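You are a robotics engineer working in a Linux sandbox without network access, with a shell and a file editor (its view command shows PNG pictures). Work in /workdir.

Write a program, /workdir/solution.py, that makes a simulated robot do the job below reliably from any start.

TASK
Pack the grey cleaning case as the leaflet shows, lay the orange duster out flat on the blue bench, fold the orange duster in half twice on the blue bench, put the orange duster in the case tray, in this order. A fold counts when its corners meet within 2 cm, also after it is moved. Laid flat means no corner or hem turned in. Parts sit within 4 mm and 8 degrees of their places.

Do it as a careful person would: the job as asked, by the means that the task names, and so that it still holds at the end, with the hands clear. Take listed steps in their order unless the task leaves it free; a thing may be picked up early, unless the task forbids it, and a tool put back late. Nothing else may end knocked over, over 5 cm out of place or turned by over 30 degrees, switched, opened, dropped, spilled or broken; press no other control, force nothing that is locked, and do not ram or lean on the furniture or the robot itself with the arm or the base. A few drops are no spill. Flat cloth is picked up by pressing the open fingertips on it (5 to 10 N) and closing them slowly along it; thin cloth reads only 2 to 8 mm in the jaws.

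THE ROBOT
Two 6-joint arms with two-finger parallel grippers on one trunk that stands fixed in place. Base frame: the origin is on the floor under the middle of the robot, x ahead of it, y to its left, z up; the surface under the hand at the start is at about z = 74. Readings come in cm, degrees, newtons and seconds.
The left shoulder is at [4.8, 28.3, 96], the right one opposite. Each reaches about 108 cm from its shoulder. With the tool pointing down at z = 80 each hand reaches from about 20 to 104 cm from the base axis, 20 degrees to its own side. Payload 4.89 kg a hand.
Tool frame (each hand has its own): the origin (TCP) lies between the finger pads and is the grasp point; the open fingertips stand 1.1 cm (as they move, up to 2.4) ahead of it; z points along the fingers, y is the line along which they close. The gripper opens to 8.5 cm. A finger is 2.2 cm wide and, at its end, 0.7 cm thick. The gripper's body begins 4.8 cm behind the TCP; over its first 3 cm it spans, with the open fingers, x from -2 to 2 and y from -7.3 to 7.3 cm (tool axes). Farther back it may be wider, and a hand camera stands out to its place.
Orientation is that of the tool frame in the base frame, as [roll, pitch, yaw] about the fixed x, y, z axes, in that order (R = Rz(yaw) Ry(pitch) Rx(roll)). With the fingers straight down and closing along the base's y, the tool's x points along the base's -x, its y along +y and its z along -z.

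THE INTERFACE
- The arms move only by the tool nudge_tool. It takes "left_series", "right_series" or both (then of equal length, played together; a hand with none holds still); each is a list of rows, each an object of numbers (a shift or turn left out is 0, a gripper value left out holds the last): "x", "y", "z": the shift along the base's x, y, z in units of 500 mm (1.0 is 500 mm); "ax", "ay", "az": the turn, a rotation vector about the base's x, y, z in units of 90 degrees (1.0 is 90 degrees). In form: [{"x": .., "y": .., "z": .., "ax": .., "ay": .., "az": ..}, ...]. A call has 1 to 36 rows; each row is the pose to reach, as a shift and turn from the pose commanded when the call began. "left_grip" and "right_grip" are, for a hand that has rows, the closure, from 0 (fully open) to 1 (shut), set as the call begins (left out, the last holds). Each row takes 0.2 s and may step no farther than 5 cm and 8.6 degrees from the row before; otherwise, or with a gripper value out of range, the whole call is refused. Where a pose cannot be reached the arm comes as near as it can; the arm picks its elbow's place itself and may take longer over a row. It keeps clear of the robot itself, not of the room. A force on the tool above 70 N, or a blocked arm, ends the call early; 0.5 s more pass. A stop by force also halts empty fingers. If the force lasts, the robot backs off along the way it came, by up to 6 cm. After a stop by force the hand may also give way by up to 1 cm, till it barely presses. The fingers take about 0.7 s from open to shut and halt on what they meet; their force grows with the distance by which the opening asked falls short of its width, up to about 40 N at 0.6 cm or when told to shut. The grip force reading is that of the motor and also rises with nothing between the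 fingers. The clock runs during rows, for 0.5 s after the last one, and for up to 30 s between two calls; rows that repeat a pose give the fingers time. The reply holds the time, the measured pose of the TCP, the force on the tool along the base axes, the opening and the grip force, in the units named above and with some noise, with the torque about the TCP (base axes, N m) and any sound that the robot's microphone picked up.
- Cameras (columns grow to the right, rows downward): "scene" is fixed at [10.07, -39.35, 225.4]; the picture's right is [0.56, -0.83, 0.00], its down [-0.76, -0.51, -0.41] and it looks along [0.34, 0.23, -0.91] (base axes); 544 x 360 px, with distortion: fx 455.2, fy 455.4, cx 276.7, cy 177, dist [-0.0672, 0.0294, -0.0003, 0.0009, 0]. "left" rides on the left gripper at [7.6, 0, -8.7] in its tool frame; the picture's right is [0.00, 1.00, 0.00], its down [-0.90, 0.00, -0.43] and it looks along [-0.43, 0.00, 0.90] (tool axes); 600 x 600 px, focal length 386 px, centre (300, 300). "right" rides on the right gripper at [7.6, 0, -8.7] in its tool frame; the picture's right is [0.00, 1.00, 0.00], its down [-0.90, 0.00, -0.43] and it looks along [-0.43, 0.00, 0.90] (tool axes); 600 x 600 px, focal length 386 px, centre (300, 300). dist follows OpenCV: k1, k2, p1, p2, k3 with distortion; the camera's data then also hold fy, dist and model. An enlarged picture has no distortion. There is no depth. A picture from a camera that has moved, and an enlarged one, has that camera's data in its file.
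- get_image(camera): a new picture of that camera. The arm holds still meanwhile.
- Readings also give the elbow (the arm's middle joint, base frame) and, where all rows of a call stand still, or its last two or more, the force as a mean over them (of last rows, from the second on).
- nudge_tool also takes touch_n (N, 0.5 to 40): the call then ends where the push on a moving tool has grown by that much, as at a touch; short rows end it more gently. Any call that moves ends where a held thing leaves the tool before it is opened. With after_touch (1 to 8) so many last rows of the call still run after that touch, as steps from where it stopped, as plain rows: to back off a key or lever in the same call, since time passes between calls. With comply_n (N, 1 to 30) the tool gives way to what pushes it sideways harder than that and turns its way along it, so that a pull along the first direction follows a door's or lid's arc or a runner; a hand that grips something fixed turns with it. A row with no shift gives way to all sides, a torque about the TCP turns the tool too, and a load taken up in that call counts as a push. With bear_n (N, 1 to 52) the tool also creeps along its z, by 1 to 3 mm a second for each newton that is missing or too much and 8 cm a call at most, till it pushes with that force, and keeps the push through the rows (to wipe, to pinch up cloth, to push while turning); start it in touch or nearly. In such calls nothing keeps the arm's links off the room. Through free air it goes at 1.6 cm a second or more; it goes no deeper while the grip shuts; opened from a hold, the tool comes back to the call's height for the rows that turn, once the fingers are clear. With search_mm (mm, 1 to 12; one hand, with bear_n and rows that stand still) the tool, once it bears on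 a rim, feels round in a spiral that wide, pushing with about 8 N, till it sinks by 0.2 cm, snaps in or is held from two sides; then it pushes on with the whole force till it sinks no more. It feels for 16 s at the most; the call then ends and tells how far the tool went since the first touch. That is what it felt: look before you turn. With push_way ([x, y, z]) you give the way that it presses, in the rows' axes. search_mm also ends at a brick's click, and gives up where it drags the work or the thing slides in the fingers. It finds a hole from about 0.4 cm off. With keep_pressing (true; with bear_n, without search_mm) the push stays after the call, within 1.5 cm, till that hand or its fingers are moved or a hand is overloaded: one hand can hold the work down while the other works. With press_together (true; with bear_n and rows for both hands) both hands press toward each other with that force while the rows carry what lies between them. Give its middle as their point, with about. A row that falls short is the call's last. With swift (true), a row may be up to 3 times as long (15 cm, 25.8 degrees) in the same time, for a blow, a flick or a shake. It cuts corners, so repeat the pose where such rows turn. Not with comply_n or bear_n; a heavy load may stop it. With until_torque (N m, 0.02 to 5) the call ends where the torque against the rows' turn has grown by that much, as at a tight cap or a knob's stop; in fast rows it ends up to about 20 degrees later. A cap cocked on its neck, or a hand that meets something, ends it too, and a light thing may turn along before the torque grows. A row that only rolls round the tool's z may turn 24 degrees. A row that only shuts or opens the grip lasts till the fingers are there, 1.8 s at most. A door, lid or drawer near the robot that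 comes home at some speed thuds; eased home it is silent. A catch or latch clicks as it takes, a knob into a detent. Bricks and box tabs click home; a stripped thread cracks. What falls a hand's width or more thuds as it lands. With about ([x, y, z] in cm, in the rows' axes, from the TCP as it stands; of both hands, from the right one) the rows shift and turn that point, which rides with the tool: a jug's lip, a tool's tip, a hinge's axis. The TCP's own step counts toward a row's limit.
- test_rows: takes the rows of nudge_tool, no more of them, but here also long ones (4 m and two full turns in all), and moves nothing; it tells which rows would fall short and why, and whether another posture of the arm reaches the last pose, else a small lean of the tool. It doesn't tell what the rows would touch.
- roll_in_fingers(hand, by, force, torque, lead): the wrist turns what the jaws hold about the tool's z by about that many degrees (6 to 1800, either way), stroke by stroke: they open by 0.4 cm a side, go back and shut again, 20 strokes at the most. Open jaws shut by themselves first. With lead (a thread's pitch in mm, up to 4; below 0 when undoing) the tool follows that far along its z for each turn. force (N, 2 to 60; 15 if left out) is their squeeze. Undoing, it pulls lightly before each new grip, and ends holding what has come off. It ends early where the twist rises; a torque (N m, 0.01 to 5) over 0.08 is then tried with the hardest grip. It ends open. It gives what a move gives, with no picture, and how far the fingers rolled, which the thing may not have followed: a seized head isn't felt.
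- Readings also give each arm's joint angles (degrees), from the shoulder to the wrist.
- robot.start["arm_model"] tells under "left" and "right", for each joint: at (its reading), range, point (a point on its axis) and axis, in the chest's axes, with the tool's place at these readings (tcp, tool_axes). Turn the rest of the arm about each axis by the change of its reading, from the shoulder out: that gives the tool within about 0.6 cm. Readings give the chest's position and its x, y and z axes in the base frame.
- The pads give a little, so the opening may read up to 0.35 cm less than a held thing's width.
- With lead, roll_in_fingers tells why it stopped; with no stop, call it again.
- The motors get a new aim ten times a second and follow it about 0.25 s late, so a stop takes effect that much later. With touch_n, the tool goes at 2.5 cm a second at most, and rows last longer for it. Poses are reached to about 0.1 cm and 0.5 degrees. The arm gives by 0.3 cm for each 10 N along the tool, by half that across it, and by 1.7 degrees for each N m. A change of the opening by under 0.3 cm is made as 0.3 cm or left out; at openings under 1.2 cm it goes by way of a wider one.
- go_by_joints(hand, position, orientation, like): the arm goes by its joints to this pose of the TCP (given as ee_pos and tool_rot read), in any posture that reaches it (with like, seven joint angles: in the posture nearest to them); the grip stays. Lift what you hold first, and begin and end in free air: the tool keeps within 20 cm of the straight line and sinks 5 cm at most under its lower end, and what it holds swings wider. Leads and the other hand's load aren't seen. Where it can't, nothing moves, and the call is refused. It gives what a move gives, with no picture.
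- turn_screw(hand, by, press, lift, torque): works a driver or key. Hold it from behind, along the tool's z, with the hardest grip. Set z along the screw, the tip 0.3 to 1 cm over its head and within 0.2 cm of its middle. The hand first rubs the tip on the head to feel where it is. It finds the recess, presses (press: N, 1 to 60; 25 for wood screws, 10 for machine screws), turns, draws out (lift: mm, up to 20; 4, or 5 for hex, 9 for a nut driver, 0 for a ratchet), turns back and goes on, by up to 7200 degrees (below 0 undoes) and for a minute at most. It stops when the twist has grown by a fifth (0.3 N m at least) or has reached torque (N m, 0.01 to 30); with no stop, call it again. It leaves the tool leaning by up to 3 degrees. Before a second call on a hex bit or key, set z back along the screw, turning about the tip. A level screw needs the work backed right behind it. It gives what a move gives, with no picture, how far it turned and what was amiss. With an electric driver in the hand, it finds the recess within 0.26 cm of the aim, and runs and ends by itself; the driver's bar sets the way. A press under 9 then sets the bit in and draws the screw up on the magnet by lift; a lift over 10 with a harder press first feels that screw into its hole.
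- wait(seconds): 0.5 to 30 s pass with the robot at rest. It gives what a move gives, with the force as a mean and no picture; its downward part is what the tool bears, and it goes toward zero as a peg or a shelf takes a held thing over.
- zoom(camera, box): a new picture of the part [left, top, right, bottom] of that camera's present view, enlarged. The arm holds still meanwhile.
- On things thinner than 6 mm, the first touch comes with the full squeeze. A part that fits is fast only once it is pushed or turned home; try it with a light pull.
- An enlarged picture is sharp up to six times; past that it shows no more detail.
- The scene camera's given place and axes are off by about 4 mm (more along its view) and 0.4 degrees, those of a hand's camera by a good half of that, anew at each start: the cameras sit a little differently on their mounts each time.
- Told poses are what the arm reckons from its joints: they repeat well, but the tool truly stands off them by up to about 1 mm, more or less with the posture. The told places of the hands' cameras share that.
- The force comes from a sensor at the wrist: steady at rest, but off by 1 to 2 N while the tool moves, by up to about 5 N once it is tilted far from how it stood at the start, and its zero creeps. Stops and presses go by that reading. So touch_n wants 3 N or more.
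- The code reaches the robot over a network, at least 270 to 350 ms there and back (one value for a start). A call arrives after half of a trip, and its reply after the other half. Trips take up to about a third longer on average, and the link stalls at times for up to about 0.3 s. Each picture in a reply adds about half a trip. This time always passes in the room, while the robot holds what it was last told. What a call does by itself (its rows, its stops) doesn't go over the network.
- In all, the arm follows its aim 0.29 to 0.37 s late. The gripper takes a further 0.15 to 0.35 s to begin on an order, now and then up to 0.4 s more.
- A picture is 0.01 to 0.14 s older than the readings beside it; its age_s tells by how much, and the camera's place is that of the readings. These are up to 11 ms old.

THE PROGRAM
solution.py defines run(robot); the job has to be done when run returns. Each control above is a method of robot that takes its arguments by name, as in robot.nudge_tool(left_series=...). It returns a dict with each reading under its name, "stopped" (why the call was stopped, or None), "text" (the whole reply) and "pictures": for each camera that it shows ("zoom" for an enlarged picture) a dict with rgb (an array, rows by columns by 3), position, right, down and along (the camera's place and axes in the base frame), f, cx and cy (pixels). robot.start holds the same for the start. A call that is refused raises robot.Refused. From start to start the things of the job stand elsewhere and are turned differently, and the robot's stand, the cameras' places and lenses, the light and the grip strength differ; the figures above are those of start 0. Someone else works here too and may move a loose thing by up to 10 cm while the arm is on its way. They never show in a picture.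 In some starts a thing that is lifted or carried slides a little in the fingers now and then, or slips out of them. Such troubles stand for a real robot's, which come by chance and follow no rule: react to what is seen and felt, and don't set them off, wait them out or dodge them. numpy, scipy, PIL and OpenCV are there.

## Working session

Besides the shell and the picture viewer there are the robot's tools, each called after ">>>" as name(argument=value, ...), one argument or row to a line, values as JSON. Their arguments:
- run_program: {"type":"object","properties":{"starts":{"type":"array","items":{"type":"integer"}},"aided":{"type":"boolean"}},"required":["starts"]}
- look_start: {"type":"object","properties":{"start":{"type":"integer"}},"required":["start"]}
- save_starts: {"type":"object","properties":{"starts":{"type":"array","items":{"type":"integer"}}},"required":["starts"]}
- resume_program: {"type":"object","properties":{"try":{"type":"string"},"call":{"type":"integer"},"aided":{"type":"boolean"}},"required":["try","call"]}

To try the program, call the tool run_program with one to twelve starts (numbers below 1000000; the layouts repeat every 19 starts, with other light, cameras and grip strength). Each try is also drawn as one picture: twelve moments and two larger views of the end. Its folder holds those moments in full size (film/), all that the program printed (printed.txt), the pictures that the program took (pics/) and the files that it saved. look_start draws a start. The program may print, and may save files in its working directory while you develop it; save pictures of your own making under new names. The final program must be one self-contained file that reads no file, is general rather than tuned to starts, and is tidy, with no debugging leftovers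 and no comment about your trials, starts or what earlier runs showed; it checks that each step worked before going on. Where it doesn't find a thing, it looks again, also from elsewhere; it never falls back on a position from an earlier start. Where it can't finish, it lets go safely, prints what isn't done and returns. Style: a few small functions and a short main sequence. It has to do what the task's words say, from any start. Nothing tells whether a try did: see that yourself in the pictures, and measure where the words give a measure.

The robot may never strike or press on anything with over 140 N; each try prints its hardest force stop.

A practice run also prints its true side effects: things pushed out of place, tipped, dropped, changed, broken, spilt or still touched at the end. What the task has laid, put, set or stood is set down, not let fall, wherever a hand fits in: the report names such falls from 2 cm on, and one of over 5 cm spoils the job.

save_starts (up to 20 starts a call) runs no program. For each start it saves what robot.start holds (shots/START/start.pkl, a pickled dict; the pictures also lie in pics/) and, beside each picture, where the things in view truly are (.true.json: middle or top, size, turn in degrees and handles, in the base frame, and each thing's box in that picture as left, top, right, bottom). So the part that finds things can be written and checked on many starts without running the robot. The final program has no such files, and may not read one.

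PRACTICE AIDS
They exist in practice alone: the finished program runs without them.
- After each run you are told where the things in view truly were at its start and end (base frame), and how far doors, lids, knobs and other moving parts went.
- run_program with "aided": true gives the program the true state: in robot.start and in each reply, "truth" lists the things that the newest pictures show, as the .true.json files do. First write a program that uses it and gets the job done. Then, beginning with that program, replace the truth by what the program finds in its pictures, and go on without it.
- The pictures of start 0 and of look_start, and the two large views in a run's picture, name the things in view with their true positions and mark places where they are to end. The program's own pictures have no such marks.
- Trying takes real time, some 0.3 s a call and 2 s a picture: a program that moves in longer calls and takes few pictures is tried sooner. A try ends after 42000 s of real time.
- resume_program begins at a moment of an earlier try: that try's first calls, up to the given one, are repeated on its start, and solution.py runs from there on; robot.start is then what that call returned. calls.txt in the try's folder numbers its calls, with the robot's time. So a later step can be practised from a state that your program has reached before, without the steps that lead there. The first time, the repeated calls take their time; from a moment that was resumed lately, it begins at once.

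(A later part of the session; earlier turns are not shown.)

```bash
cd /workdir/dev; wc -l *.py; cat mk.sh; cat p0_core.py
```

```text
   58 base.py
   29 cm.py
   23 cyc.py
   18 data.py
   69 devlog.py
   21 exp1.py
   31 exp2.py
   15 geo.py
    9 main_pack.py
   12 mont.py
   20 offline.py
  293 p0_core.py
  364 p1_see.py
  362 p2_pack.py
  312 p3_cloth.py
  100 p4_fold.py
    1 v.py
   89 x1.py
   10 x2.py
    5 x3.py
   31 x4.py
   25 x5.py
   10 x6.py
    7 x7.py
   22 x8.py
   21 x9.py
 1957 total
#!/bin/bash
cd /workdir/dev; cat p0_core.py p1_see.py p2_pack.py p3_cloth.py p4_fold.py devlog.py "$@" > ../solution.py; python3 -m py_compile ../solution.py && wc -l ../solution.py
"""Pack the cleaning case, lay the duster flat, fold it twice and put it in the case's tray.

Lengths are in cm and angles in degrees, in the robot's base frame. A tool pose is a pair
(position, Rotation).
"""
from collections import namedtuple
from copy import deepcopy
from itertools import permutations, product

import cv2
import numpy as np
from scipy.ndimage import distance_transform_edt, gaussian_filter1d, map_coordinates, maximum_filter
from scipy.optimize import least_squares
from scipy.spatial.transform import Rotation

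BENCH_Z = 74.0
UP = np.array([0.0, 0.0, 1.0])
HANDS = ("left", "right")
SIDE = {"left": 1, "right": -1}
OTHER = {"left": "right", "right": "left"}
OPEN = 8.5
ROW_TIME = 0.2


class Failed(Exception):
    """A step did not work and cannot be put right."""


# ---------------------------------------------------------------- geometry

def turn(axis, degrees):
    return Rotation.from_euler(axis, degrees, degrees=True)


DOWN = turn("y", 180)


def tool(yaw=0.0, tilt=0.0, roll=0.0):
    """Fingers down, closing across `yaw`; `tilt` points them along yaw, `roll` to its left."""
    return turn("z", yaw) * turn("y", -tilt) * turn("x", roll) * DOWN


def tool_angles(hand, rotation):
    """The yaw, tilt and roll of a tool rotation, the yaw within the range of this hand's wrist."""
    yaw, pitch, roll = (rotation * DOWN.inv()).as_euler("ZYX", degrees=True)
    return np.array([wrap(yaw + 25 * SIDE[hand]) - 25 * SIDE[hand], -pitch, roll])


def at(point, z):
    return np.array([point[0], point[1], z], float)


def heading(degrees):
    return np.array([np.cos(np.radians(degrees)), np.sin(np.radians(degrees)), 0.0])


def bearing(vector):
    return float(np.degrees(np.arctan2(vector[1], vector[0])))


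def wrap(degrees, period=360):
    return (degrees + period / 2) % period - period / 2


def norm(vectors):
    return np.linalg.norm(vectors, axis=-1)


def unit(vector):
    return vector / max(norm(vector), 1e-9)


def swing(start, end):
    """The shortest rotation that takes one direction to another."""
    return Rotation.align_vectors([end], [start])[0]


def ring(count):
    angles = np.arange(count) * 2 * np.pi / count
    return np.stack([np.cos(angles), np.sin(angles), 0 * angles], axis=1)


def tip_length(gap):
    """How far the fingertips stand ahead of the TCP at this opening."""
    return float(np.interp(gap, [0, 2, 4, 6, OPEN], [2.4, 2.4, 2.25, 1.9, 1.1]))


def climb(score, start, steps, halvings):
    """Pattern search for the maximum of `score`; returns the value and the place."""
    place, steps = np.array(start, float), np.array(steps, float)
    best = score(place)
    for _ in range(halvings):
        for _ in range(12):
            trials = [place + sign * move for move in np.diag(steps) if move.any() for sign in (1, -1)]
            values = [score(trial) for trial in trials]
            if max(values) <= best:
                break
            best, place = max(values), trials[int(np.argmax(values))]
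        steps /= 2
    return best, place


def reaches(hand, position, rotation):
    """Whether the pose lies well inside the arm's reach and its wrist's range."""
    finger, side = rotation.apply(UP), SIDE[hand]
    wrist = position - 24.2 * finger - [6.0, 42.0 * side, 96.0]
    distance = norm(wrist[:2])
    if distance < 24:
        return False
    shoulder = bearing(wrist) + side * np.degrees(np.arcsin(12.7 / distance))
    across = heading(shoulder + 90)
    forearm_end = wrist - 10 * unit(np.cross(finger, across))
    stretch = np.hypot(forearm_end @ heading(shoulder), forearm_end[2])
    twist = bearing(rotation.apply([0, 1, 0])) - 90
    return 16 < stretch < 79.5 and abs(wrap(twist - shoulder)) < 170 and abs(finger @ across) < 0.94


# ---------------------------------------------------------------- pictures

UNSEEN, BENCH, RED, GREEN, YELLOW, WHITE, BLUE, DARK, BROWN, ORANGE, GREY = range(11)


def log_colours(rgb):
    """Warmth (red over blue), greenness and lightness of each pixel, as logarithms."""
    red, green, blue = np.log(cv2.GaussianBlur(rgb.astype(np.float32), (0, 0), 0.9) + 4).transpose(2, 0, 1)
    return red - blue, green - (red + blue) / 2, (red + green + blue) / 3


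def bench_tint(rgb):
    """Warmth and greenness of the blue bench as this camera shows it."""
    warm, green, light = log_colours(rgb)
    blue = (warm < -0.15) & (abs(green) < 0.1) & (light > np.median(light))
    return np.median(warm[blue]), np.median(green[blue])


class View:
    """A hand camera's picture, placed in the base frame and sorted into colours."""

    def __init__(self, picture, tint, mount, hand_hulls):
        self.picture = picture
        self.focal, self.centre = picture["f"], np.array([picture["cx"], picture["cy"]]) - 0.5
        self.grey = cv2.GaussianBlur(picture["rgb"].astype(np.float32).mean(axis=2), (0, 0), 0.8)
        self.remount(mount)
        self.colours = self.sort_colours(tint)
        for hull in hand_hulls:
            self.fill(self.colours, hull, UNSEEN)

    def remount(self, mount):
        """Correct the told camera by a shift and a turn in its own axes."""
        told = np.array([self.picture[name] for name in ("right", "down", "along")])
        self.position = self.picture["position"] + mount[:3] @ told
        self.axes = Rotation.from_rotvec(mount[3:], degrees=True).as_matrix() @ told

    def sort_colours(self, tint):
        warm, green, light = log_colours(self.picture["rgb"])
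        warm, green = warm - tint[0], green - tint[1]
        like_bench = (abs(warm) < 0.16) & (abs(green) < 0.06)
        lit = like_bench & (light > 4.2)
        light -= np.median(light[lit]) if lit.mean() > 0.02 else 5.0
        rules = [
            (like_bench & (light > -0.85), BENCH),
            ((green > 0.09) & (warm < 0.35), GREEN),
            ((green < -0.09) & (warm < 0.05) & (light > -1.2), BLUE),
            ((green < -0.22) & (warm > 0.25), RED),
            ((warm > 0.85) & (green > -0.11) & (warm / 2 - green > 0.48), ORANGE),
            ((warm > 0.55) & (green > 0.0), YELLOW),
            ((warm > 0.5) & (green < -0.07) & (light < -0.3), BROWN),
            (light > -0.25, WHITE),
        ]
        return np.select(*zip(*rules), DARK).astype(np.uint8)

    def pixels(self, points):
        local = (np.asarray(points, float) - self.position) @ self.axes.T
        return self.centre + self.focal * local[..., :2] / np.maximum(local[..., 2:], 0.5)

    def rays(self, pixels):
        flat = (np.asarray(pixels, float) - self.centre) / self.focal
        return np.concatenate([flat, np.ones_like(flat[..., :1])], axis=-1) @ self.axes

    def on_level(self, pixels, z):
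        """Where the pixels' rays meet the level plane at height z."""
        rays = self.rays(pixels)
        return self.position + rays * (z - self.position[2]) / np.minimum(rays[..., 2:], -1e-3)

    def ground(self, z):
        """Where each pixel's ray meets the level plane at height z."""
        return self.on_level(np.moveaxis(np.indices(self.colours.shape)[::-1], 0, -1), z)

    def sample(self, image, points, order=0):
        """The image's values at these points of the room; 0 outside the picture."""
        pixels = self.pixels(points)
        return map_coordinates(image, [pixels[..., 1], pixels[..., 0]], order=order)

    def fill(self, image, points, value, origin=(0, 0)):
        """Paint the outline of a convex body into an image."""
        corners = np.clip((self.pixels(points) - origin) * 16, -1e5, 1e5)
        cv2.fillConvexPoly(image, cv2.convexHull(np.round(corners).astype(np.int32)), int(value), shift=4)


# ---------------------------------------------------------------- arms

class Rig:
    """Both arms and their cameras."""

    def __init__(self, robot):
        self.robot, self.state = robot, robot.start
        self.tint = {hand: bench_tint(robot.start["pictures"][hand]["rgb"]) for hand in HANDS}
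        self.mount = {hand: np.zeros(6) for hand in HANDS}
        self.held = {}

    def position(self, hand):
        return np.array(self.state[f"{hand}_ee_pos"])

    def rotation(self, hand):
        return Rotation.from_euler("xyz", self.state[f"{hand}_tool_rot"], degrees=True)

    def pose(self, hand):
        return self.position(hand), self.rotation(hand)

    def gap(self, hand):
        return self.state[f"{hand}_finger_gap"]

    def play(self, paths, gaps=None, **options):
        """Run through one pose a row for each hand; returns why it was stopped, if it was."""
        options.update({f"{hand}_grip": float(np.clip(1 - gap / OPEN, 0, 1)) for hand, gap in (gaps or {}).items()})
        for first in range(0, max(map(len, paths.values())), 36):
            for hand, path in paths.items():
                position, rotation = self.pose(hand)
                rows = [[*(p - position) / 50, *(r * rotation.inv()).as_rotvec(degrees=True) / 90]
                        for p, r in path[first:first + 36]]
                options[f"{hand}_series"] = [dict(zip(("x", "y", "z", "ax", "ay", "az"), map(float, row)))
                                             for row in rows]
            self.state = self.robot.nudge_tool(**options)
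            if self.state["stopped"]:
                break
        return self.state["stopped"]

    def move(self, routes, speed=22.0, settle=0, **options):
        """Take each hand through its list of poses, in step, starting and ending gently."""
        keys = {hand: np.array([[*p, *tool_angles(hand, r)] for p, r in [self.pose(hand), *route]])
                for hand, route in routes.items()}
        legs = np.diff(list(keys.values()), axis=1)
        rows = np.maximum(norm(legs[..., :3]) / speed, norm(legs[..., 3:]) / 36).max(axis=0) / ROW_TIME
        times = []
        for leg, count in enumerate(rows):
            ease_in = [0.4] if leg == 0 and count > 1 else []
            ease_out = [0.6, 0.25] if leg == len(rows) - 1 and count > 1 else []
            steps = np.array(ease_in + [1.0] * max(int(np.ceil(count - sum(ease_in + ease_out))), 1) + ease_out)
            times += list(leg + np.cumsum(steps) / steps.sum())
        times += [len(rows)] * settle
        paths = {}
        for hand, key in keys.items():
            values = np.stack([np.interp(times, range(len(key)), column) for column in key.T], axis=1)
            paths[hand] = [(value[:3], tool(*value[3:])) for value in values]
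        return self.play(paths, **options)

    def go(self, hand, *poses, gap=None, **options):
        return self.move({hand: poses}, gaps=None if gap is None else {hand: gap}, **options)

    def shift(self, hand, offset, **options):
        return self.go(hand, (self.position(hand) + offset, self.rotation(hand)), **options)

    def grip(self, gaps, rows=1, **options):
        return self.play({hand: [self.pose(hand)] * rows for hand in gaps}, gaps, **options)

    def hulls(self, hand):
        """Convex bodies that cover the gripper, to mask it in pictures."""
        position, rotation = self.pose(hand)
        half, tip = self.gap(hand) / 2, tip_length(self.gap(hand))
        bodies = [product((-2.5, 2.5), (-4.2, 4.2), (-7.8, -4.6))]
        for side in (1, -1):
            bodies.append(product((-1.3, 1.3), (side * (half - 0.2), side * (half + 1.1)), (tip + 0.2, tip - 4)))
            bodies.append([*product((-2.1, 2.1), (side * (half - 0.2), side * (half + 3.2)), (tip - 3.7,)),
                           *product((-2.1, 2.1), (side * 0.5, side * 7.5), (-6.5,))])
        return [position + rotation.apply(list(body)) for body in bodies]

    def look(self, hand, box=None):
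        if box is None:
            picture = self.robot.get_image(camera=hand)["pictures"][hand]
        else:
            picture = self.robot.zoom(camera=hand, box=box)["pictures"]["zoom"]
        return View(picture, self.tint[hand], self.mount[hand], self.hulls(hand))

    def look_at(self, hand, points, margin=25):
        """An enlarged picture that holds these points."""
        position, rotation = self.pose(hand)
        local = rotation.inv().apply(np.reshape(points, (-1, 3)) - position) - [7.6, 0, -8.7]
        local = local @ np.array([[0, 1, 0], [-0.902, 0, -0.431], [-0.431, 0, 0.902]]).T
        pixels = 300 + self.robot.start["pictures"][hand]["f"] * local[:, :2] / local[:, 2:]
        half = float(np.clip(np.ptp(pixels, axis=0).max() / 2 + margin, 60, 300))
        middle = np.clip((pixels.min(axis=0) + pixels.max(axis=0)) / 2, half, 600 - half)
        return self.look(hand, [int(value) for value in (*(middle - half), *(middle + half))])
```

```bash
cd /workdir/dev; cat p3_cloth.py
```

```text
# ---------------------------------------------------------------- seeing the duster

DUSTER_SIDE = 29.1
# outline: points 0.25 cm apart, anticlockwise; corners: those of its four-sided hull, anticlockwise.
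Duster = namedtuple("Duster", "outline centre area corners")
# A corner of the outline, the direction into the cloth from it, and its angle.
Tip = namedtuple("Tip", "point inward angle index")
# Where the duster is worked on: the middle of the clear bench that both hands reach, and the bench's edge before it.
Site = namedtuple("Site", "case middle edge")


def trace(view, z):
    """The duster as it shows on the level z, and whether all of it is in view; None if it does not show."""
    mask = largest(cv2.morphologyEx((view.colours == ORANGE).astype(np.uint8), cv2.MORPH_OPEN, np.ones((3, 3))))
    if mask.sum() < 1500:
        return None, False
    contour = max(cv2.findContours(mask.astype(np.uint8), cv2.RETR_EXTERNAL, cv2.CHAIN_APPROX_NONE)[0], key=len)
    points = gaussian_filter1d(view.on_level(contour[:, 0], z), 1.0, axis=0, mode="wrap")
    area = cv2.contourArea(points[:, :2].astype(np.float32), oriented=True)
    points = points[::int(np.sign(area))]
    along = np.cumsum(norm(points - np.roll(points, 1, axis=0)))
    outline = np.stack([np.interp(np.arange(0, along[-1], 0.25), along, column) for column in points.T], axis=1)
    middle_xy, _, yaw = cv2.minAreaRect(outline[:, :2].astype(np.float32))
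    corners = np.array([outline[np.argmax(outline @ heading(yaw + 45 + 90 * k))] for k in range(4)])
    hidden = np.pad(view.colours == UNSEEN, 1, constant_values=True).astype(np.uint8)
    whole = not (cv2.dilate(hidden, np.ones((7, 7)))[1:-1, 1:-1] & mask).any()
    return Duster(outline, at(middle_xy, z), abs(area), corners), whole


def look_down(rig, case, spot, height):
    """A picture of the bench around the spot, taken by the right hand if it reaches."""
    poses = {hand: (at(spot + [-0.11 * height, 0.1 * height * SIDE[hand], 0], BENCH_Z + height), tool()) for hand in HANDS}
    hand = "right" if reaches("right", *poses["right"]) else "left"
    rig.move({hand: [poses[hand]], OTHER[hand]: [parked(OTHER[hand], case)]}, gaps=dict.fromkeys(HANDS, OPEN), settle=1)
    return rig.look(hand)


def find_site(rig, case):
    """Measure the bench's front edge beside the case."""
    withdraw(rig)
    y = max(case[1] + 47, 10)
    plan = Plan((10, y - 25), (80, y + 15), 0.1)
    for back in (3, 13):
        colours = plan.colours([look_down(rig, case, at([case[0] - back, y - 8], BENCH_Z), 47)], BENCH_Z)[0]
        first = int(np.median(np.argmax(plan.opened(colours == BENCH, 1.5), axis=0)))
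        if first > 10 and np.mean(colours[first - 10] != UNSEEN) > 0.5:
            edge = at([plan.cells[first, 0, 0], y], BENCH_Z)
            log("edge", edge)
            return Site(case, edge + [18.5, 0, 0], edge)
    raise Failed("the bench's edge is not in sight")


def see_duster(rig, case, spot, height=47):
    """Look for the duster at the spot, then all over the bench."""
    withdraw(rig)
    for spot in [spot] + [at(case[:2] + offset, BENCH_Z) for offset in ((0, 45), (10, 70), (-3, 5), (20, 40))]:
        for _ in range(3):
            duster, whole = trace(look_down(rig, case, spot, height), BENCH_Z + 0.2)
            if duster is None or whole:
                break
            spot, height = duster.centre, 47
        if duster:
            log("duster", round(duster.area), "sides", np.round(sides(duster), 1), np.round(norm(duster.corners[:2] - duster.corners[2:]), 1), brief_truth())
            return duster
    raise Failed("the duster is not in sight")


def sides(duster):
    return norm(np.roll(duster.corners, -1, axis=0) - duster.corners)


def tips(duster):
    """The outline's corners."""
    ahead, behind = (np.roll(duster.outline, shift, axis=0) - duster.outline for shift in (-14, 14))
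    angles = np.degrees(np.arctan2(np.cross(ahead, behind)[:, 2], np.sum(ahead * behind, axis=1))) % 360
    sharpest = (angles == -maximum_filter(-angles, 21, mode="wrap")) & (angles < 140)
    return [Tip(duster.outline[i], unit(ahead[i] + behind[i]), angles[i], i) for i in np.flatnonzero(sharpest)]


def lies_flat(duster):
    """Whether the outline is the whole square."""
    diagonals = norm(duster.corners[:2] - duster.corners[2:])
    return (sides(duster).min() > DUSTER_SIDE - 1.3 and diagonals.min() > DUSTER_SIDE * 2 ** 0.5 - 2.0
            and duster.area > 0.93 * DUSTER_SIDE ** 2)


# ---------------------------------------------------------------- handling the duster

PINCH_GAP = 4.0
PINCH_INSET = 4.0
PINCH_FORCE = 8.0


def tips_at(hand, point, rotation, gap=0.0):
    """The tool pose that has the fingertips at the point, leaning outward if that is needed to reach it."""
    axis = unit(np.cross(point - [6, 42 * SIDE[hand], 0], UP))
    for lean in range(0, 41, 5):
        leaning = Rotation.from_rotvec(lean * axis, degrees=True) * rotation
        position = point - leaning.apply([0, 0, tip_length(gap)])
        if reaches(hand, position, leaning):
            return position, leaning
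    return point - rotation.apply([0, 0, tip_length(gap)]), rotation


def closing_along(direction, prefer):
    """The yaw, nearest the preferred one, at which the fingers close along this direction."""
    return prefer + wrap(bearing(direction) - 90 - prefer, 180)


def fingertips(rig, hand):
    return rig.position(hand) + rig.rotation(hand).apply([0, 0, tip_length(rig.gap(hand))])


def holds_cloth(rig, hand):
    return 0.04 < rig.gap(hand) < 3


def press(rig, hands, force):
    """Bear down with the fingertips until each hand feels about this force."""
    for _ in range(4):
        rig.play({hand: [rig.pose(hand)] * 4 for hand in hands}, bear_n=force)
        if all(rig.state[f"{hand}_force"][2] > force - 2.5 for hand in hands):
            return


def pinch(rig, case, grips, gap=PINCH_GAP):
    """Press each hand's open fingertips on the cloth at its (spot, rotation) and close them."""
    inward = {hand: unit(np.mean([other for other, _ in grips.values()], axis=0) - spot) for hand, (spot, _) in grips.items()}
    routes = {hand: [(spot + height * UP - aside * inward[hand] - rotation.apply([0, 0, tip_length(gap)]), rotation)
                     for height, aside in ((22, 6), (9, 0), (1, 0))] for hand, (spot, rotation) in grips.items()}
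    rig.move({hand: routes.get(hand, [parked(hand, case)] * 3) for hand in HANDS}, gaps=dict.fromkeys(grips, gap), settle=1)
    if any(norm(rig.position(hand) - routes[hand][-1][0]) > 1.5 for hand in grips):
        raise Failed("the hands do not get to the duster")
    press(rig, grips, PINCH_FORCE)
    give = {hand: gap / 2 * abs(way @ rig.rotation(hand).apply([0, 1, 0])) * way for hand, way in inward.items()}
    rig.play({hand: [(rig.position(hand) + give[hand], rig.rotation(hand))] * 3 for hand in grips}, dict.fromkeys(grips, 0), bear_n=PINCH_FORCE)
    weak = [hand for hand in grips if rig.state[f"{hand}_gripper_force"] < 20]
    if weak:
        rig.grip({hand: rig.gap(hand) + 0.35 for hand in weak})
        rig.grip(dict.fromkeys(weak, 0))
    log("pinched", {h: (np.round(s[:2], 1).tolist(), rig.gap(h), rig.state[h + "_gripper_force"], h in weak) for h, (s, y) in grips.items()})
    if not all(holds_cloth(rig, hand) for hand in grips):
        raise Failed("the fingers did not pick up the duster")


def carry_cloth(rig, routes, **options):
    """Take the fingertips through these (point, rotation), and check that they still hold the cloth."""
    stopped = rig.move({hand: [tips_at(hand, *step) for step in route] for hand, route in routes.items()}, **options)
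    if not all(holds_cloth(rig, hand) for hand in routes) or stopped and "touch_n" not in options:
        raise Failed("the duster slipped out of the fingers")


def tilted(rotation, toward, degrees):
    """The tool's rotation with its fingers swung toward this level direction."""
    return Rotation.from_rotvec(degrees * np.cross(toward, UP), degrees=True) * rotation


class Hem:
    """An edge of the duster that both hands have just pinched; `line` is the bearing from the right hand to the left."""

    def __init__(self, rig):
        left, right = (fingertips(rig, hand) for hand in HANDS)
        self.rig, self.middle, self.width, self.line = rig, (left + right) / 2, norm(left - right), bearing(left - right)
        self.line = 90 + wrap(self.line - 90)
        self.rotations = {hand: turn("z", -self.line) * rig.rotation(hand) for hand in HANDS}

    def carry(self, points, lines=None, tilts=0, **options):
        """Take the edge's middle through these points; `tilts` point the fingers toward the robot."""
        steps = list(zip(points, *(np.broadcast_to(values, len(points)) for values in (self.line if lines is None else lines, tilts))))
        carry_cloth(self.rig, {hand: [(point + SIDE[hand] * self.width / 2 * heading(line),
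                                       tilted(turn("z", line) * rotation, heading(line + 90), tilt)) for point, line, tilt in steps]
                               for hand, rotation in self.rotations.items()}, **options)
        self.middle, self.line = steps[-1][:2]

    def lift(self, top):
        """Lift the edge to this point, turning it square to the robot on the way."""
        shares = np.linspace(0.2, 1, 5)
        self.carry(self.middle + np.outer(shares, top - self.middle) + np.outer(1 - shares, 6 * UP),
                   np.linspace(self.line, 90, len(shares)))

    def draw_taut(self, slack):
        self.width = DUSTER_SIDE - 1
        self.carry([self.middle], touch_n=3)
        self.width = norm(fingertips(self.rig, "left") - fingertips(self.rig, "right")) - slack
        log("taut", round(self.width + slack, 1), [(self.rig.gap(h), self.rig.state[h + "_force"][1]) for h in HANDS], corner_span())

    def draw_over(self, edge, hang, tilt=0):
        """Let the duster hang before the bench's edge and draw it up over it, which smooths it."""
        self.carry([edge + [-4, 0, hang + 2], edge + [-4, 0, 4]], tilts=[0, tilt / 2], settle=1)
        self.carry([edge + [4, 0, 2.2], edge + [hang + 3, 0, 1.8]], tilts=tilt, speed=12)


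def let_go(rig, hands, gap=PINCH_GAP):
    rig.grip(dict.fromkeys(hands, gap), rows=2)
    rig.move({hand: [(rig.position(hand) + 10 * UP, rig.rotation(hand))] for hand in hands})


def put_cloth_down(rig, site):
    """After a failed step: bring what the hands still hold over the bench, lower it and let go."""
    holding = [hand for hand in HANDS if holds_cloth(rig, hand)]
    if any(rig.position(hand)[2] > BENCH_Z + 4 for hand in holding):
        start = np.mean([fingertips(rig, hand) for hand in holding], axis=0)
        route = (at(start, max(start[2], BENCH_Z + 18)), site.middle + [8, 0, 18], site.middle + [8, 0, 2])
        rig.move({hand: [(rig.position(hand) + point - start, rig.rotation(hand)) for point in route] if hand in holding
                  else [(rig.position(hand) + [0, 8 * SIDE[hand], 20], rig.rotation(hand)), *[parked(hand, site.case)] * 2]
                  for hand in HANDS})
    rig.grip(dict.fromkeys(HANDS, PINCH_GAP), rows=2)
    withdraw(rig)


def lay_route(end, way, hang, drag):
    """Fingertip points that sweep a cloth hanging this far onto the bench and draw it along the way to the end."""
    steps = ((hang + drag + 3, hang + 2), (hang + drag - 2, hang - 3), (0, 2.8), (0, 0.7))
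    return [end - way * back + UP * height for back, height in steps]


def draw_out(rig, site, duster):
    """Hang the duster from one of its tips and lay it out along the bench."""
    for tip in sorted(tips(duster), key=lambda tip: 0.08 * max(tip.angle, 90) - norm(tip.point - duster.centre)):
        way = heading(-90 * np.sign(tip.inward[1]))
        change, spot = wrap(bearing(way) - bearing(-tip.inward)), tip.point + PINCH_INSET * tip.inward
        hand = next((hand for hand in (nearer_hand(spot - [0, 3, 0]), "left", "right")
                     if reaches(hand, spot + 3 * UP, tool())), None)
        if hand:
            break
    else:
        raise Failed("the duster is out of reach")
    yaw = closing_along(tip.inward, -change / 2)
    pinch(rig, site.case, {hand: (spot, tool(yaw))})
    route = lay_route(site.middle + 15 * way, way, 36, 10)
    route = [((spot + duster.centre) / 2 + 22 * UP, tool(yaw))] + [(point, tool(yaw + change)) for point in route]
    carry_cloth(rig, {hand: route})
    let_go(rig, [hand])


def edge_merit(duster, first, second):
    """How much the outline from one tip on to another looks like a whole hem of the duster."""
    between = np.roll(duster.outline, -first.index, axis=0)[:(second.index - first.index) % len(duster.outline)]
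    chord = second.point - first.point
    bulge = abs(np.cross(unit(chord), between - first.point)[:, 2]).mean()
    span = norm(chord) - DUSTER_SIDE
    return -max(-0.5 * span, 3 * (span - 0.8)) - bulge - 0.08 * (abs(first.angle - 90) + abs(second.angle - 90))


def choose_hem(duster, held):
    """The two tips, left one first, that most look like the ends of a hem; or None. The hem last `held` counts less."""
    options = []
    for first, second in permutations(tips(duster), 2):
        pair = sorted((first, second), key=lambda tip: -tip.point[1])
        outward = unit(np.cross(second.point - first.point, UP))
        if norm(first.point - second.point) > 19 and all(reaches(hand, tip.point + 2 * UP, tool()) for hand, tip in zip(HANDS, pair)):
            options.append((edge_merit(duster, first, second) - 1.5 * outward @ held, pair, outward))
    merit, pair, outward = max(options, key=lambda option: option[0], default=(-99, None, None))
    log("hem", round(merit, 1), pair and [(np.round(t.point[:2], 1).tolist(), round(t.angle)) for t in pair])
    return (pair, outward) if merit > -9 else None


def spread(rig, site, pair, outward):
    """Hang the duster from two tips, draw it taut and lay it out; returns the way it was laid.

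    Laid toward the robot, the held corners end past the bench's edge, where they fall open.
    """
    way = heading(0 if outward[0] > 0 else 180)
    change, hang = wrap(bearing(way) - bearing(outward)), DUSTER_SIDE - 3.5
    pinch(rig, site.case, {hand: (tip.point + PINCH_INSET * tip.inward, tool(closing_along(tip.inward, -30 * SIDE[hand] - change / 2)))
                           for hand, tip in zip(HANDS, pair)})
    hem = Hem(rig)
    hem.width = min(hem.width, DUSTER_SIDE - 7)
    route = lay_route(site.edge + [OPT["past"] if way[0] < 0 else 33, 0, 0], way, hang, 8 if way[0] < 0 else 3)
    hem.lift(route[0])
    hem.draw_taut(0.4)
    hem.carry(route[1:], speed=18)
    let_go(rig, HANDS, OPT["lg"])
    return way


def draw_in(rig, site, duster):
    """Press on the far corners and draw the duster back from the bench's edge."""
    corners = sorted(duster.corners[np.argsort(-duster.corners[:, 0])[:2]], key=lambda corner: -corner[1])
    spots = [corner + 4.5 * unit(duster.centre - corner) for corner in corners]
    if spots[0][1] - spots[1][1] < 14:
        return duster
    rig.move({hand: [tips_at(hand, spot + height * UP, tool(-45 * SIDE[hand])) for height in (14, 1)] for hand, spot in zip(HANDS, spots)},
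             gaps=dict.fromkeys(HANDS, 0), settle=1)
    press(rig, HANDS, 5)
    distance = np.clip(site.edge[0] + DUSTER_SIDE + 4 - min(corner[0] for corner in corners), 4, 14)
    rig.move({hand: [(rig.position(hand) + [distance, 0, 0], rig.rotation(hand))] for hand in HANDS}, speed=8, bear_n=5)
    return see_duster(rig, site.case, site.middle)


def lay_flat(rig, site, spot):
    """Spread the duster until it lies flat; returns it."""
    held, spreads = np.zeros(3), 0
    for _ in range(16):
        duster = see_duster(rig, site.case, spot)
        if duster.outline[:, 0].min() < site.edge[0] + 0.3:
            duster = draw_in(rig, site, duster)
        if lies_flat(duster):
            return duster
        hem = choose_hem(duster, held) if duster.area > 0.36 * DUSTER_SIDE ** 2 and spreads < 4 else None
        try:
            if hem:
                held, spreads = spread(rig, site, *hem), spreads + 1
            else:
                held, spreads = np.zeros(3), 0
                draw_out(rig, site, duster)
        except Failed as failure:
            log("FAILED:", failure)
            put_cloth_down(rig, site)
        spot = site.middle
    raise Failed("the duster does not lie flat")
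```

```bash
cd /workdir/dev; cat p4_fold.py; cat cyc.py x2.py v.py devlog.py; cat /tmp/fl.sh /tmp/pics.sh
```

```text
# ---------------------------------------------------------------- folding

OPT = dict(past=-0.5, lg=5, side=1.8, gap1=4.0, gap2=6.5, first="sweep", depth=2.8, flip=1, ttilt=20, end2=-0.6)


def side_middles(duster, toward):
    """The middles of the side that faces this way and of the opposite one."""
    middles = (duster.corners + np.roll(duster.corners, -1, axis=0)) / 2
    return np.roll(middles, -np.argmax(middles @ toward), axis=0)[::2]


def most_tilt(point):
    """How far the hands can tilt toward the robot with the fingertips here."""
    return min(point[0], 40.0)


def lift_by_middle(rig, site, duster, toward, gap, lean):
    """Pinch both ends of the duster's middle line, the left hand's end this way, and lift it so that its halves hang together."""
    ends = side_middles(duster, toward)
    across = unit(ends[0] - ends[1])
    pinch(rig, site.case, {hand: (end - OPT["side"] * SIDE[hand] * across, tool(bearing(-SIDE[hand] * across), lean))
                           for hand, end in zip(HANDS, ends)}, gap)
    hem = Hem(rig)
    hem.carry([at(hem.middle, BENCH_Z + 16)], speed=14)
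    return hem


def lay_toward_robot(hem, end):
    """Let the hanging halves brush the bench, draw them after the crease to the end, and let go."""
    start, tilt = end + [28, 0, 15], -most_tilt(end)
    hem.carry([(hem.middle + start) / 2, start], 90, settle=2)
    log([hem.rig.gap(h) for h in HANDS])
    hem.carry([end + [13, 0, 10], end + [3, 0, 2.5], end + UP], tilts=[tilt / 2, tilt, tilt], speed=12, settle=1)
    lay_down(hem.rig)


def lay_down(rig):
    rig.grip(dict.fromkeys(HANDS, 2.5), rows=2)
    rig.move({hand: [(rig.position(hand) + rig.rotation(hand).apply([0, 0, -3]) + lift, rig.rotation(hand)) for lift in ([0, 0, 0], [3, 0, 8])] for hand in HANDS})


def fold_once(rig, site, duster):
    hem = lift_by_middle(rig, site, duster, heading(90), OPT["gap1"], 0)
    hem.draw_taut(0.4)
    if OPT["first"] == "sweep":
        lay_toward_robot(hem, at([max(site.edge[0] + 4, 45), site.edge[1]], BENCH_Z))
    else:
        hem.draw_over(site.edge, 13, 40)
        hem.carry([at([max(site.edge[0] + 17, 56), site.edge[1]], BENCH_Z + 1.4)], tilts=40)
        lay_down(rig)
    return see_duster(rig, site.case, hem.middle + [6 if OPT["first"] == "sweep" else -6, 0, 0], 38)


def fold_again(rig, site, duster):
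    hem = lift_by_middle(rig, site, duster, heading(180), OPT["gap2"], 10)
    lay_toward_robot(hem, at([site.edge[0] + OPT["end2"], max(site.case[1] + 37, 0)], BENCH_Z))
    return see_duster(rig, site.case, hem.middle + [9, 0, 0], 28)


def take_crease(rig, site, duster):
    """Take the crease that stands out over the bench's edge by its faces, lifting it with the lower finger."""
    far, near = side_middles(duster, heading(0))
    inward, tilt = unit(far - near), most_tilt(site.edge)
    rotation = tilted(tool(bearing(inward) + 90 * OPT["flip"]), inward, tilt)
    closing = np.cos(np.radians(tilt)) * inward + np.sin(np.radians(tilt)) * UP
    depth = min(OPT["depth"], site.edge[0] - near[0] - 0.3)
    log("overhang", round(site.edge[0] - near[0], 1))

    def pose(forward, height, gap):
        lower_tip = at(near + (depth + forward) * inward, BENCH_Z + height)
        return lower_tip + gap / 2 * closing - rotation.apply([0, 0, tip_length(gap)]), rotation

    low = 1.3 - OPEN * closing[2]
    rig.move({"right": [pose(-1, 14, OPEN), pose(-5.5, 4, OPEN), pose(-5.5, low, OPEN), pose(-1.8, low, OPEN)],
              "left": [parked("left", site.case)] * 4}, gaps={"right": OPEN}, settle=1)
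    rig.go("right", pose(-0.5, -0.4, OPEN), speed=6)
    for gap in (6, 4, 2.2):
        rig.go("right", pose(-0.3, 0, gap), gap=gap, settle=1)
    rig.go("right", pose(0, 0.4, 0.5), gap=0, settle=3)
    rig.look("right"); log("clamped", rig.gap("right"), rig.state["right_gripper_force"])
    if rig.state["right_gripper_force"] < 20:
        rig.grip({"right": rig.gap("right") + 0.35})
        rig.grip({"right": 0})
    return inward


def stow(rig, site, duster):
    """Take the folded duster by its last crease and draw it over the tray's left wall into the tray."""
    inward = take_crease(rig, site, duster)
    way, upright = heading(site.case[2] - 90), tool(site.case[2])
    wall = in_case(site.case, [TRAY_MIDDLE, TRAY_SIZE[1] / 2, TRAY_FLOOR + 2.8])
    route = [(fingertips(rig, "right") + 15 * UP + 8 * inward, tool(bearing(inward) + 90 * OPT["flip"])), (wall - 6 * way + 11 * UP, upright)]
    carry_cloth(rig, {"right": route}, speed=14, settle=2)
    steps = ((3, 9, 0), (8, 5.5, 0.3), (10.5, 1.5, 0.7), (15, 0, 1), (17, -1.6, 1))
    carry_cloth(rig, {"right": [(wall + along * way + height * UP, tilted(upright, -way, share * OPT["ttilt"])) for along, height, share in steps]}, speed=10, settle=1)
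    rig.look("right"); log(rig.gap("right"))
    let_go(rig, ["right"])
    return see_duster(rig, site.case, in_case(site.case, [TRAY_MIDDLE, 0, TRAY_FLOOR]), 28)

def record(rig, stage, duster, cycle):
    if stage != "flat": rig.look_at("right", duster.corners, 20)
    t = truth("orange duster"); c = np.array(t["own_corners"])
    pairs = [(i, j) for i in range(4) for j in range(i) if norm(c[i] - c[j]) < 9]
    row = dict(cycle=cycle, stage=stage, call=_LOG["n"], opt=dict(OPT), corners=c.tolist(), top=t["top_z"], sides=sides(duster).round(1).tolist(), area=round(duster.area),
               seen=duster.corners[:, :2].round(2).tolist(), miss=round(max([float(norm(c[i] - c[j])) for i, j in pairs] + [0]), 1), pairs=len(pairs))
    with open("cycles.jsonl", "a") as f: f.write(_json.dumps(row) + "\n")
    log("REC", cycle, stage, row["miss"], row["pairs"], corners_all())

def cycles(rig, site, spot, variants):
    for cycle, variant in enumerate(variants):
        OPT.update(variant)
        duster = lay_flat(rig, site, spot)
        record(rig, "flat", duster, cycle)
        try:
            for name, step in (("one", fold_once), ("two", fold_again), ("tray", stow)):
                duster = step(rig, site, duster)
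                record(rig, name, duster, cycle)
        except Failed as failure:
            log("FAILED:", failure)
            put_cloth_down(rig, site)
        spot = duster.centre

def run(robot):
    rig = Rig(Spy(robot))
    try:
        case = pack(rig)
        log("PACKED", case.round(2), rig.mount["right"].round(3).tolist())
        site = find_site(rig, case)
        cycles(rig, site, at(case[:2] + [11, 63], BENCH_Z), V)
    except Failed as failure:
        print("not done:", failure)
V = [dict(first="sweep", flip=1), dict(first="edge", flip=-1), dict(first="edge", flip=1)]

# ---- development only
import time as _time, json as _json
np.set_printoptions(suppress=True, linewidth=200)
_LOG = {"robot": None, "clock": 0, "truth": {}, "t0": _time.time(), "n": 0, "file": None}
def log(*a):
    if _LOG["file"] is None: _LOG["file"] = open("log.txt", "w")
    print(f"[{_LOG['clock']:.0f}s #{_LOG['n']} r{_time.time()-_LOG['t0']:.0f}]", *a, file=_LOG["file"], flush=True)
def truth(name): return _LOG["truth"].get(name)
class Spy:
    def __init__(s, robot):
        s._r = robot; s.start = robot.start; s.Refused = robot.Refused; s._note(robot.start)
    def _note(s, r):
        _LOG["clock"] = r.get("clock", _LOG["clock"])
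        for t in r.get("truth", []): _LOG["truth"][t["name"]] = t
        if r.get("truth"):
            with open("truth.jsonl", "a") as f: f.write(_json.dumps([_LOG["n"], r["truth"]]) + "\n")
        if r.get("stopped") and "as much as was asked" not in r["stopped"]: log("STOP", r["stopped"].split(";")[0][:200])
        if "text" in r and _LOG["n"]:
            with open("texts.txt", "a") as f: f.write(f"#{_LOG['n']} " + r["text"] + "\n")
        return r
    def __getattr__(s, name):
        f = getattr(s._r, name)
        def call(**kw):
            _LOG["n"] += 1
            return s._note(f(**kw))
        return call

def cloth_truth():
    t = truth("orange duster")
    if t:
        c = np.array(t["own_corners"])
        log("  true", c.tolist(), "open", t["lies_open"], "top", t["top_z"], "sides", np.round(norm(c - np.roll(c, 1, 0)), 1), np.round(norm(c[:2] - c[2:]), 1))
        return c

def resumed(robot, mount=None):
    spy = Spy(robot)
    start = dict(robot.start)
    start["pictures"] = {h: spy.get_image(camera=h)["pictures"][h] for h in HANDS}
    spy.start = start
    rig = Rig(spy)
    if mount is not None: rig.mount["right"] = np.array(mount)
    return rig

def fold_truth(way):
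    """true corner mismatches as (along way, across, up)"""
    t = truth("orange duster")
    if not t: return
    c = np.array(t["own_corners"]); R = np.array([way, np.cross(UP, way), UP])
    pairs = [(i, j) for i in range(4) for j in range(i) if norm(c[i] - c[j]) < 8]
    log("  MISS", [(np.round(R @ (c[i] - c[j]) * np.sign(c[i][2] - c[j][2] + 1e-6), 1).tolist(), round(float(norm(c[i] - c[j])), 1)) for i, j in pairs], "top", t["top_z"])

def brief_truth():
    t = truth("orange duster")
    return t and ("open", t["lies_open"], "z", [round(c[2] - 74, 1) for c in t["own_corners"]], round(t["top_z"] - 74, 1))

def corner_span():
    t = truth("orange duster")
    if not t: return
    c = np.array(t["own_corners"]); c = c[np.argsort(-c[:, 2])]
    return round(float(norm(c[0] - c[1])), 1)

def corners_from(point):
    t = truth("orange duster")
    return t and [np.round(c - point, 1).tolist() for c in np.array(t["own_corners"]) if norm(c - point) < 14]

def corners_all():
    t = truth("orange duster")
    return t and np.round(np.array(t["own_corners"]) - [0, 0, 74], 1).tolist()
#!/bin/bash
sed -n '/\] duster /,$p' /workdir/runs/$1/log.txt | sed -E 's/ r[0-9]+\]/]/; s/^\[[0-9]+s (#[0-9]+)\]/\1/; s/np.float64//g' | tr -d "'," | cut -c1-${2:-230}
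#!/bin/bash
# pics.sh run cols size [first] : montage of the try's pictures
cd /workdir; python3 dev/mont.py a $2 $3 $(ls runs/$1/pics/*.png | sed -n "${4:-1},${5:-\$}p")
```

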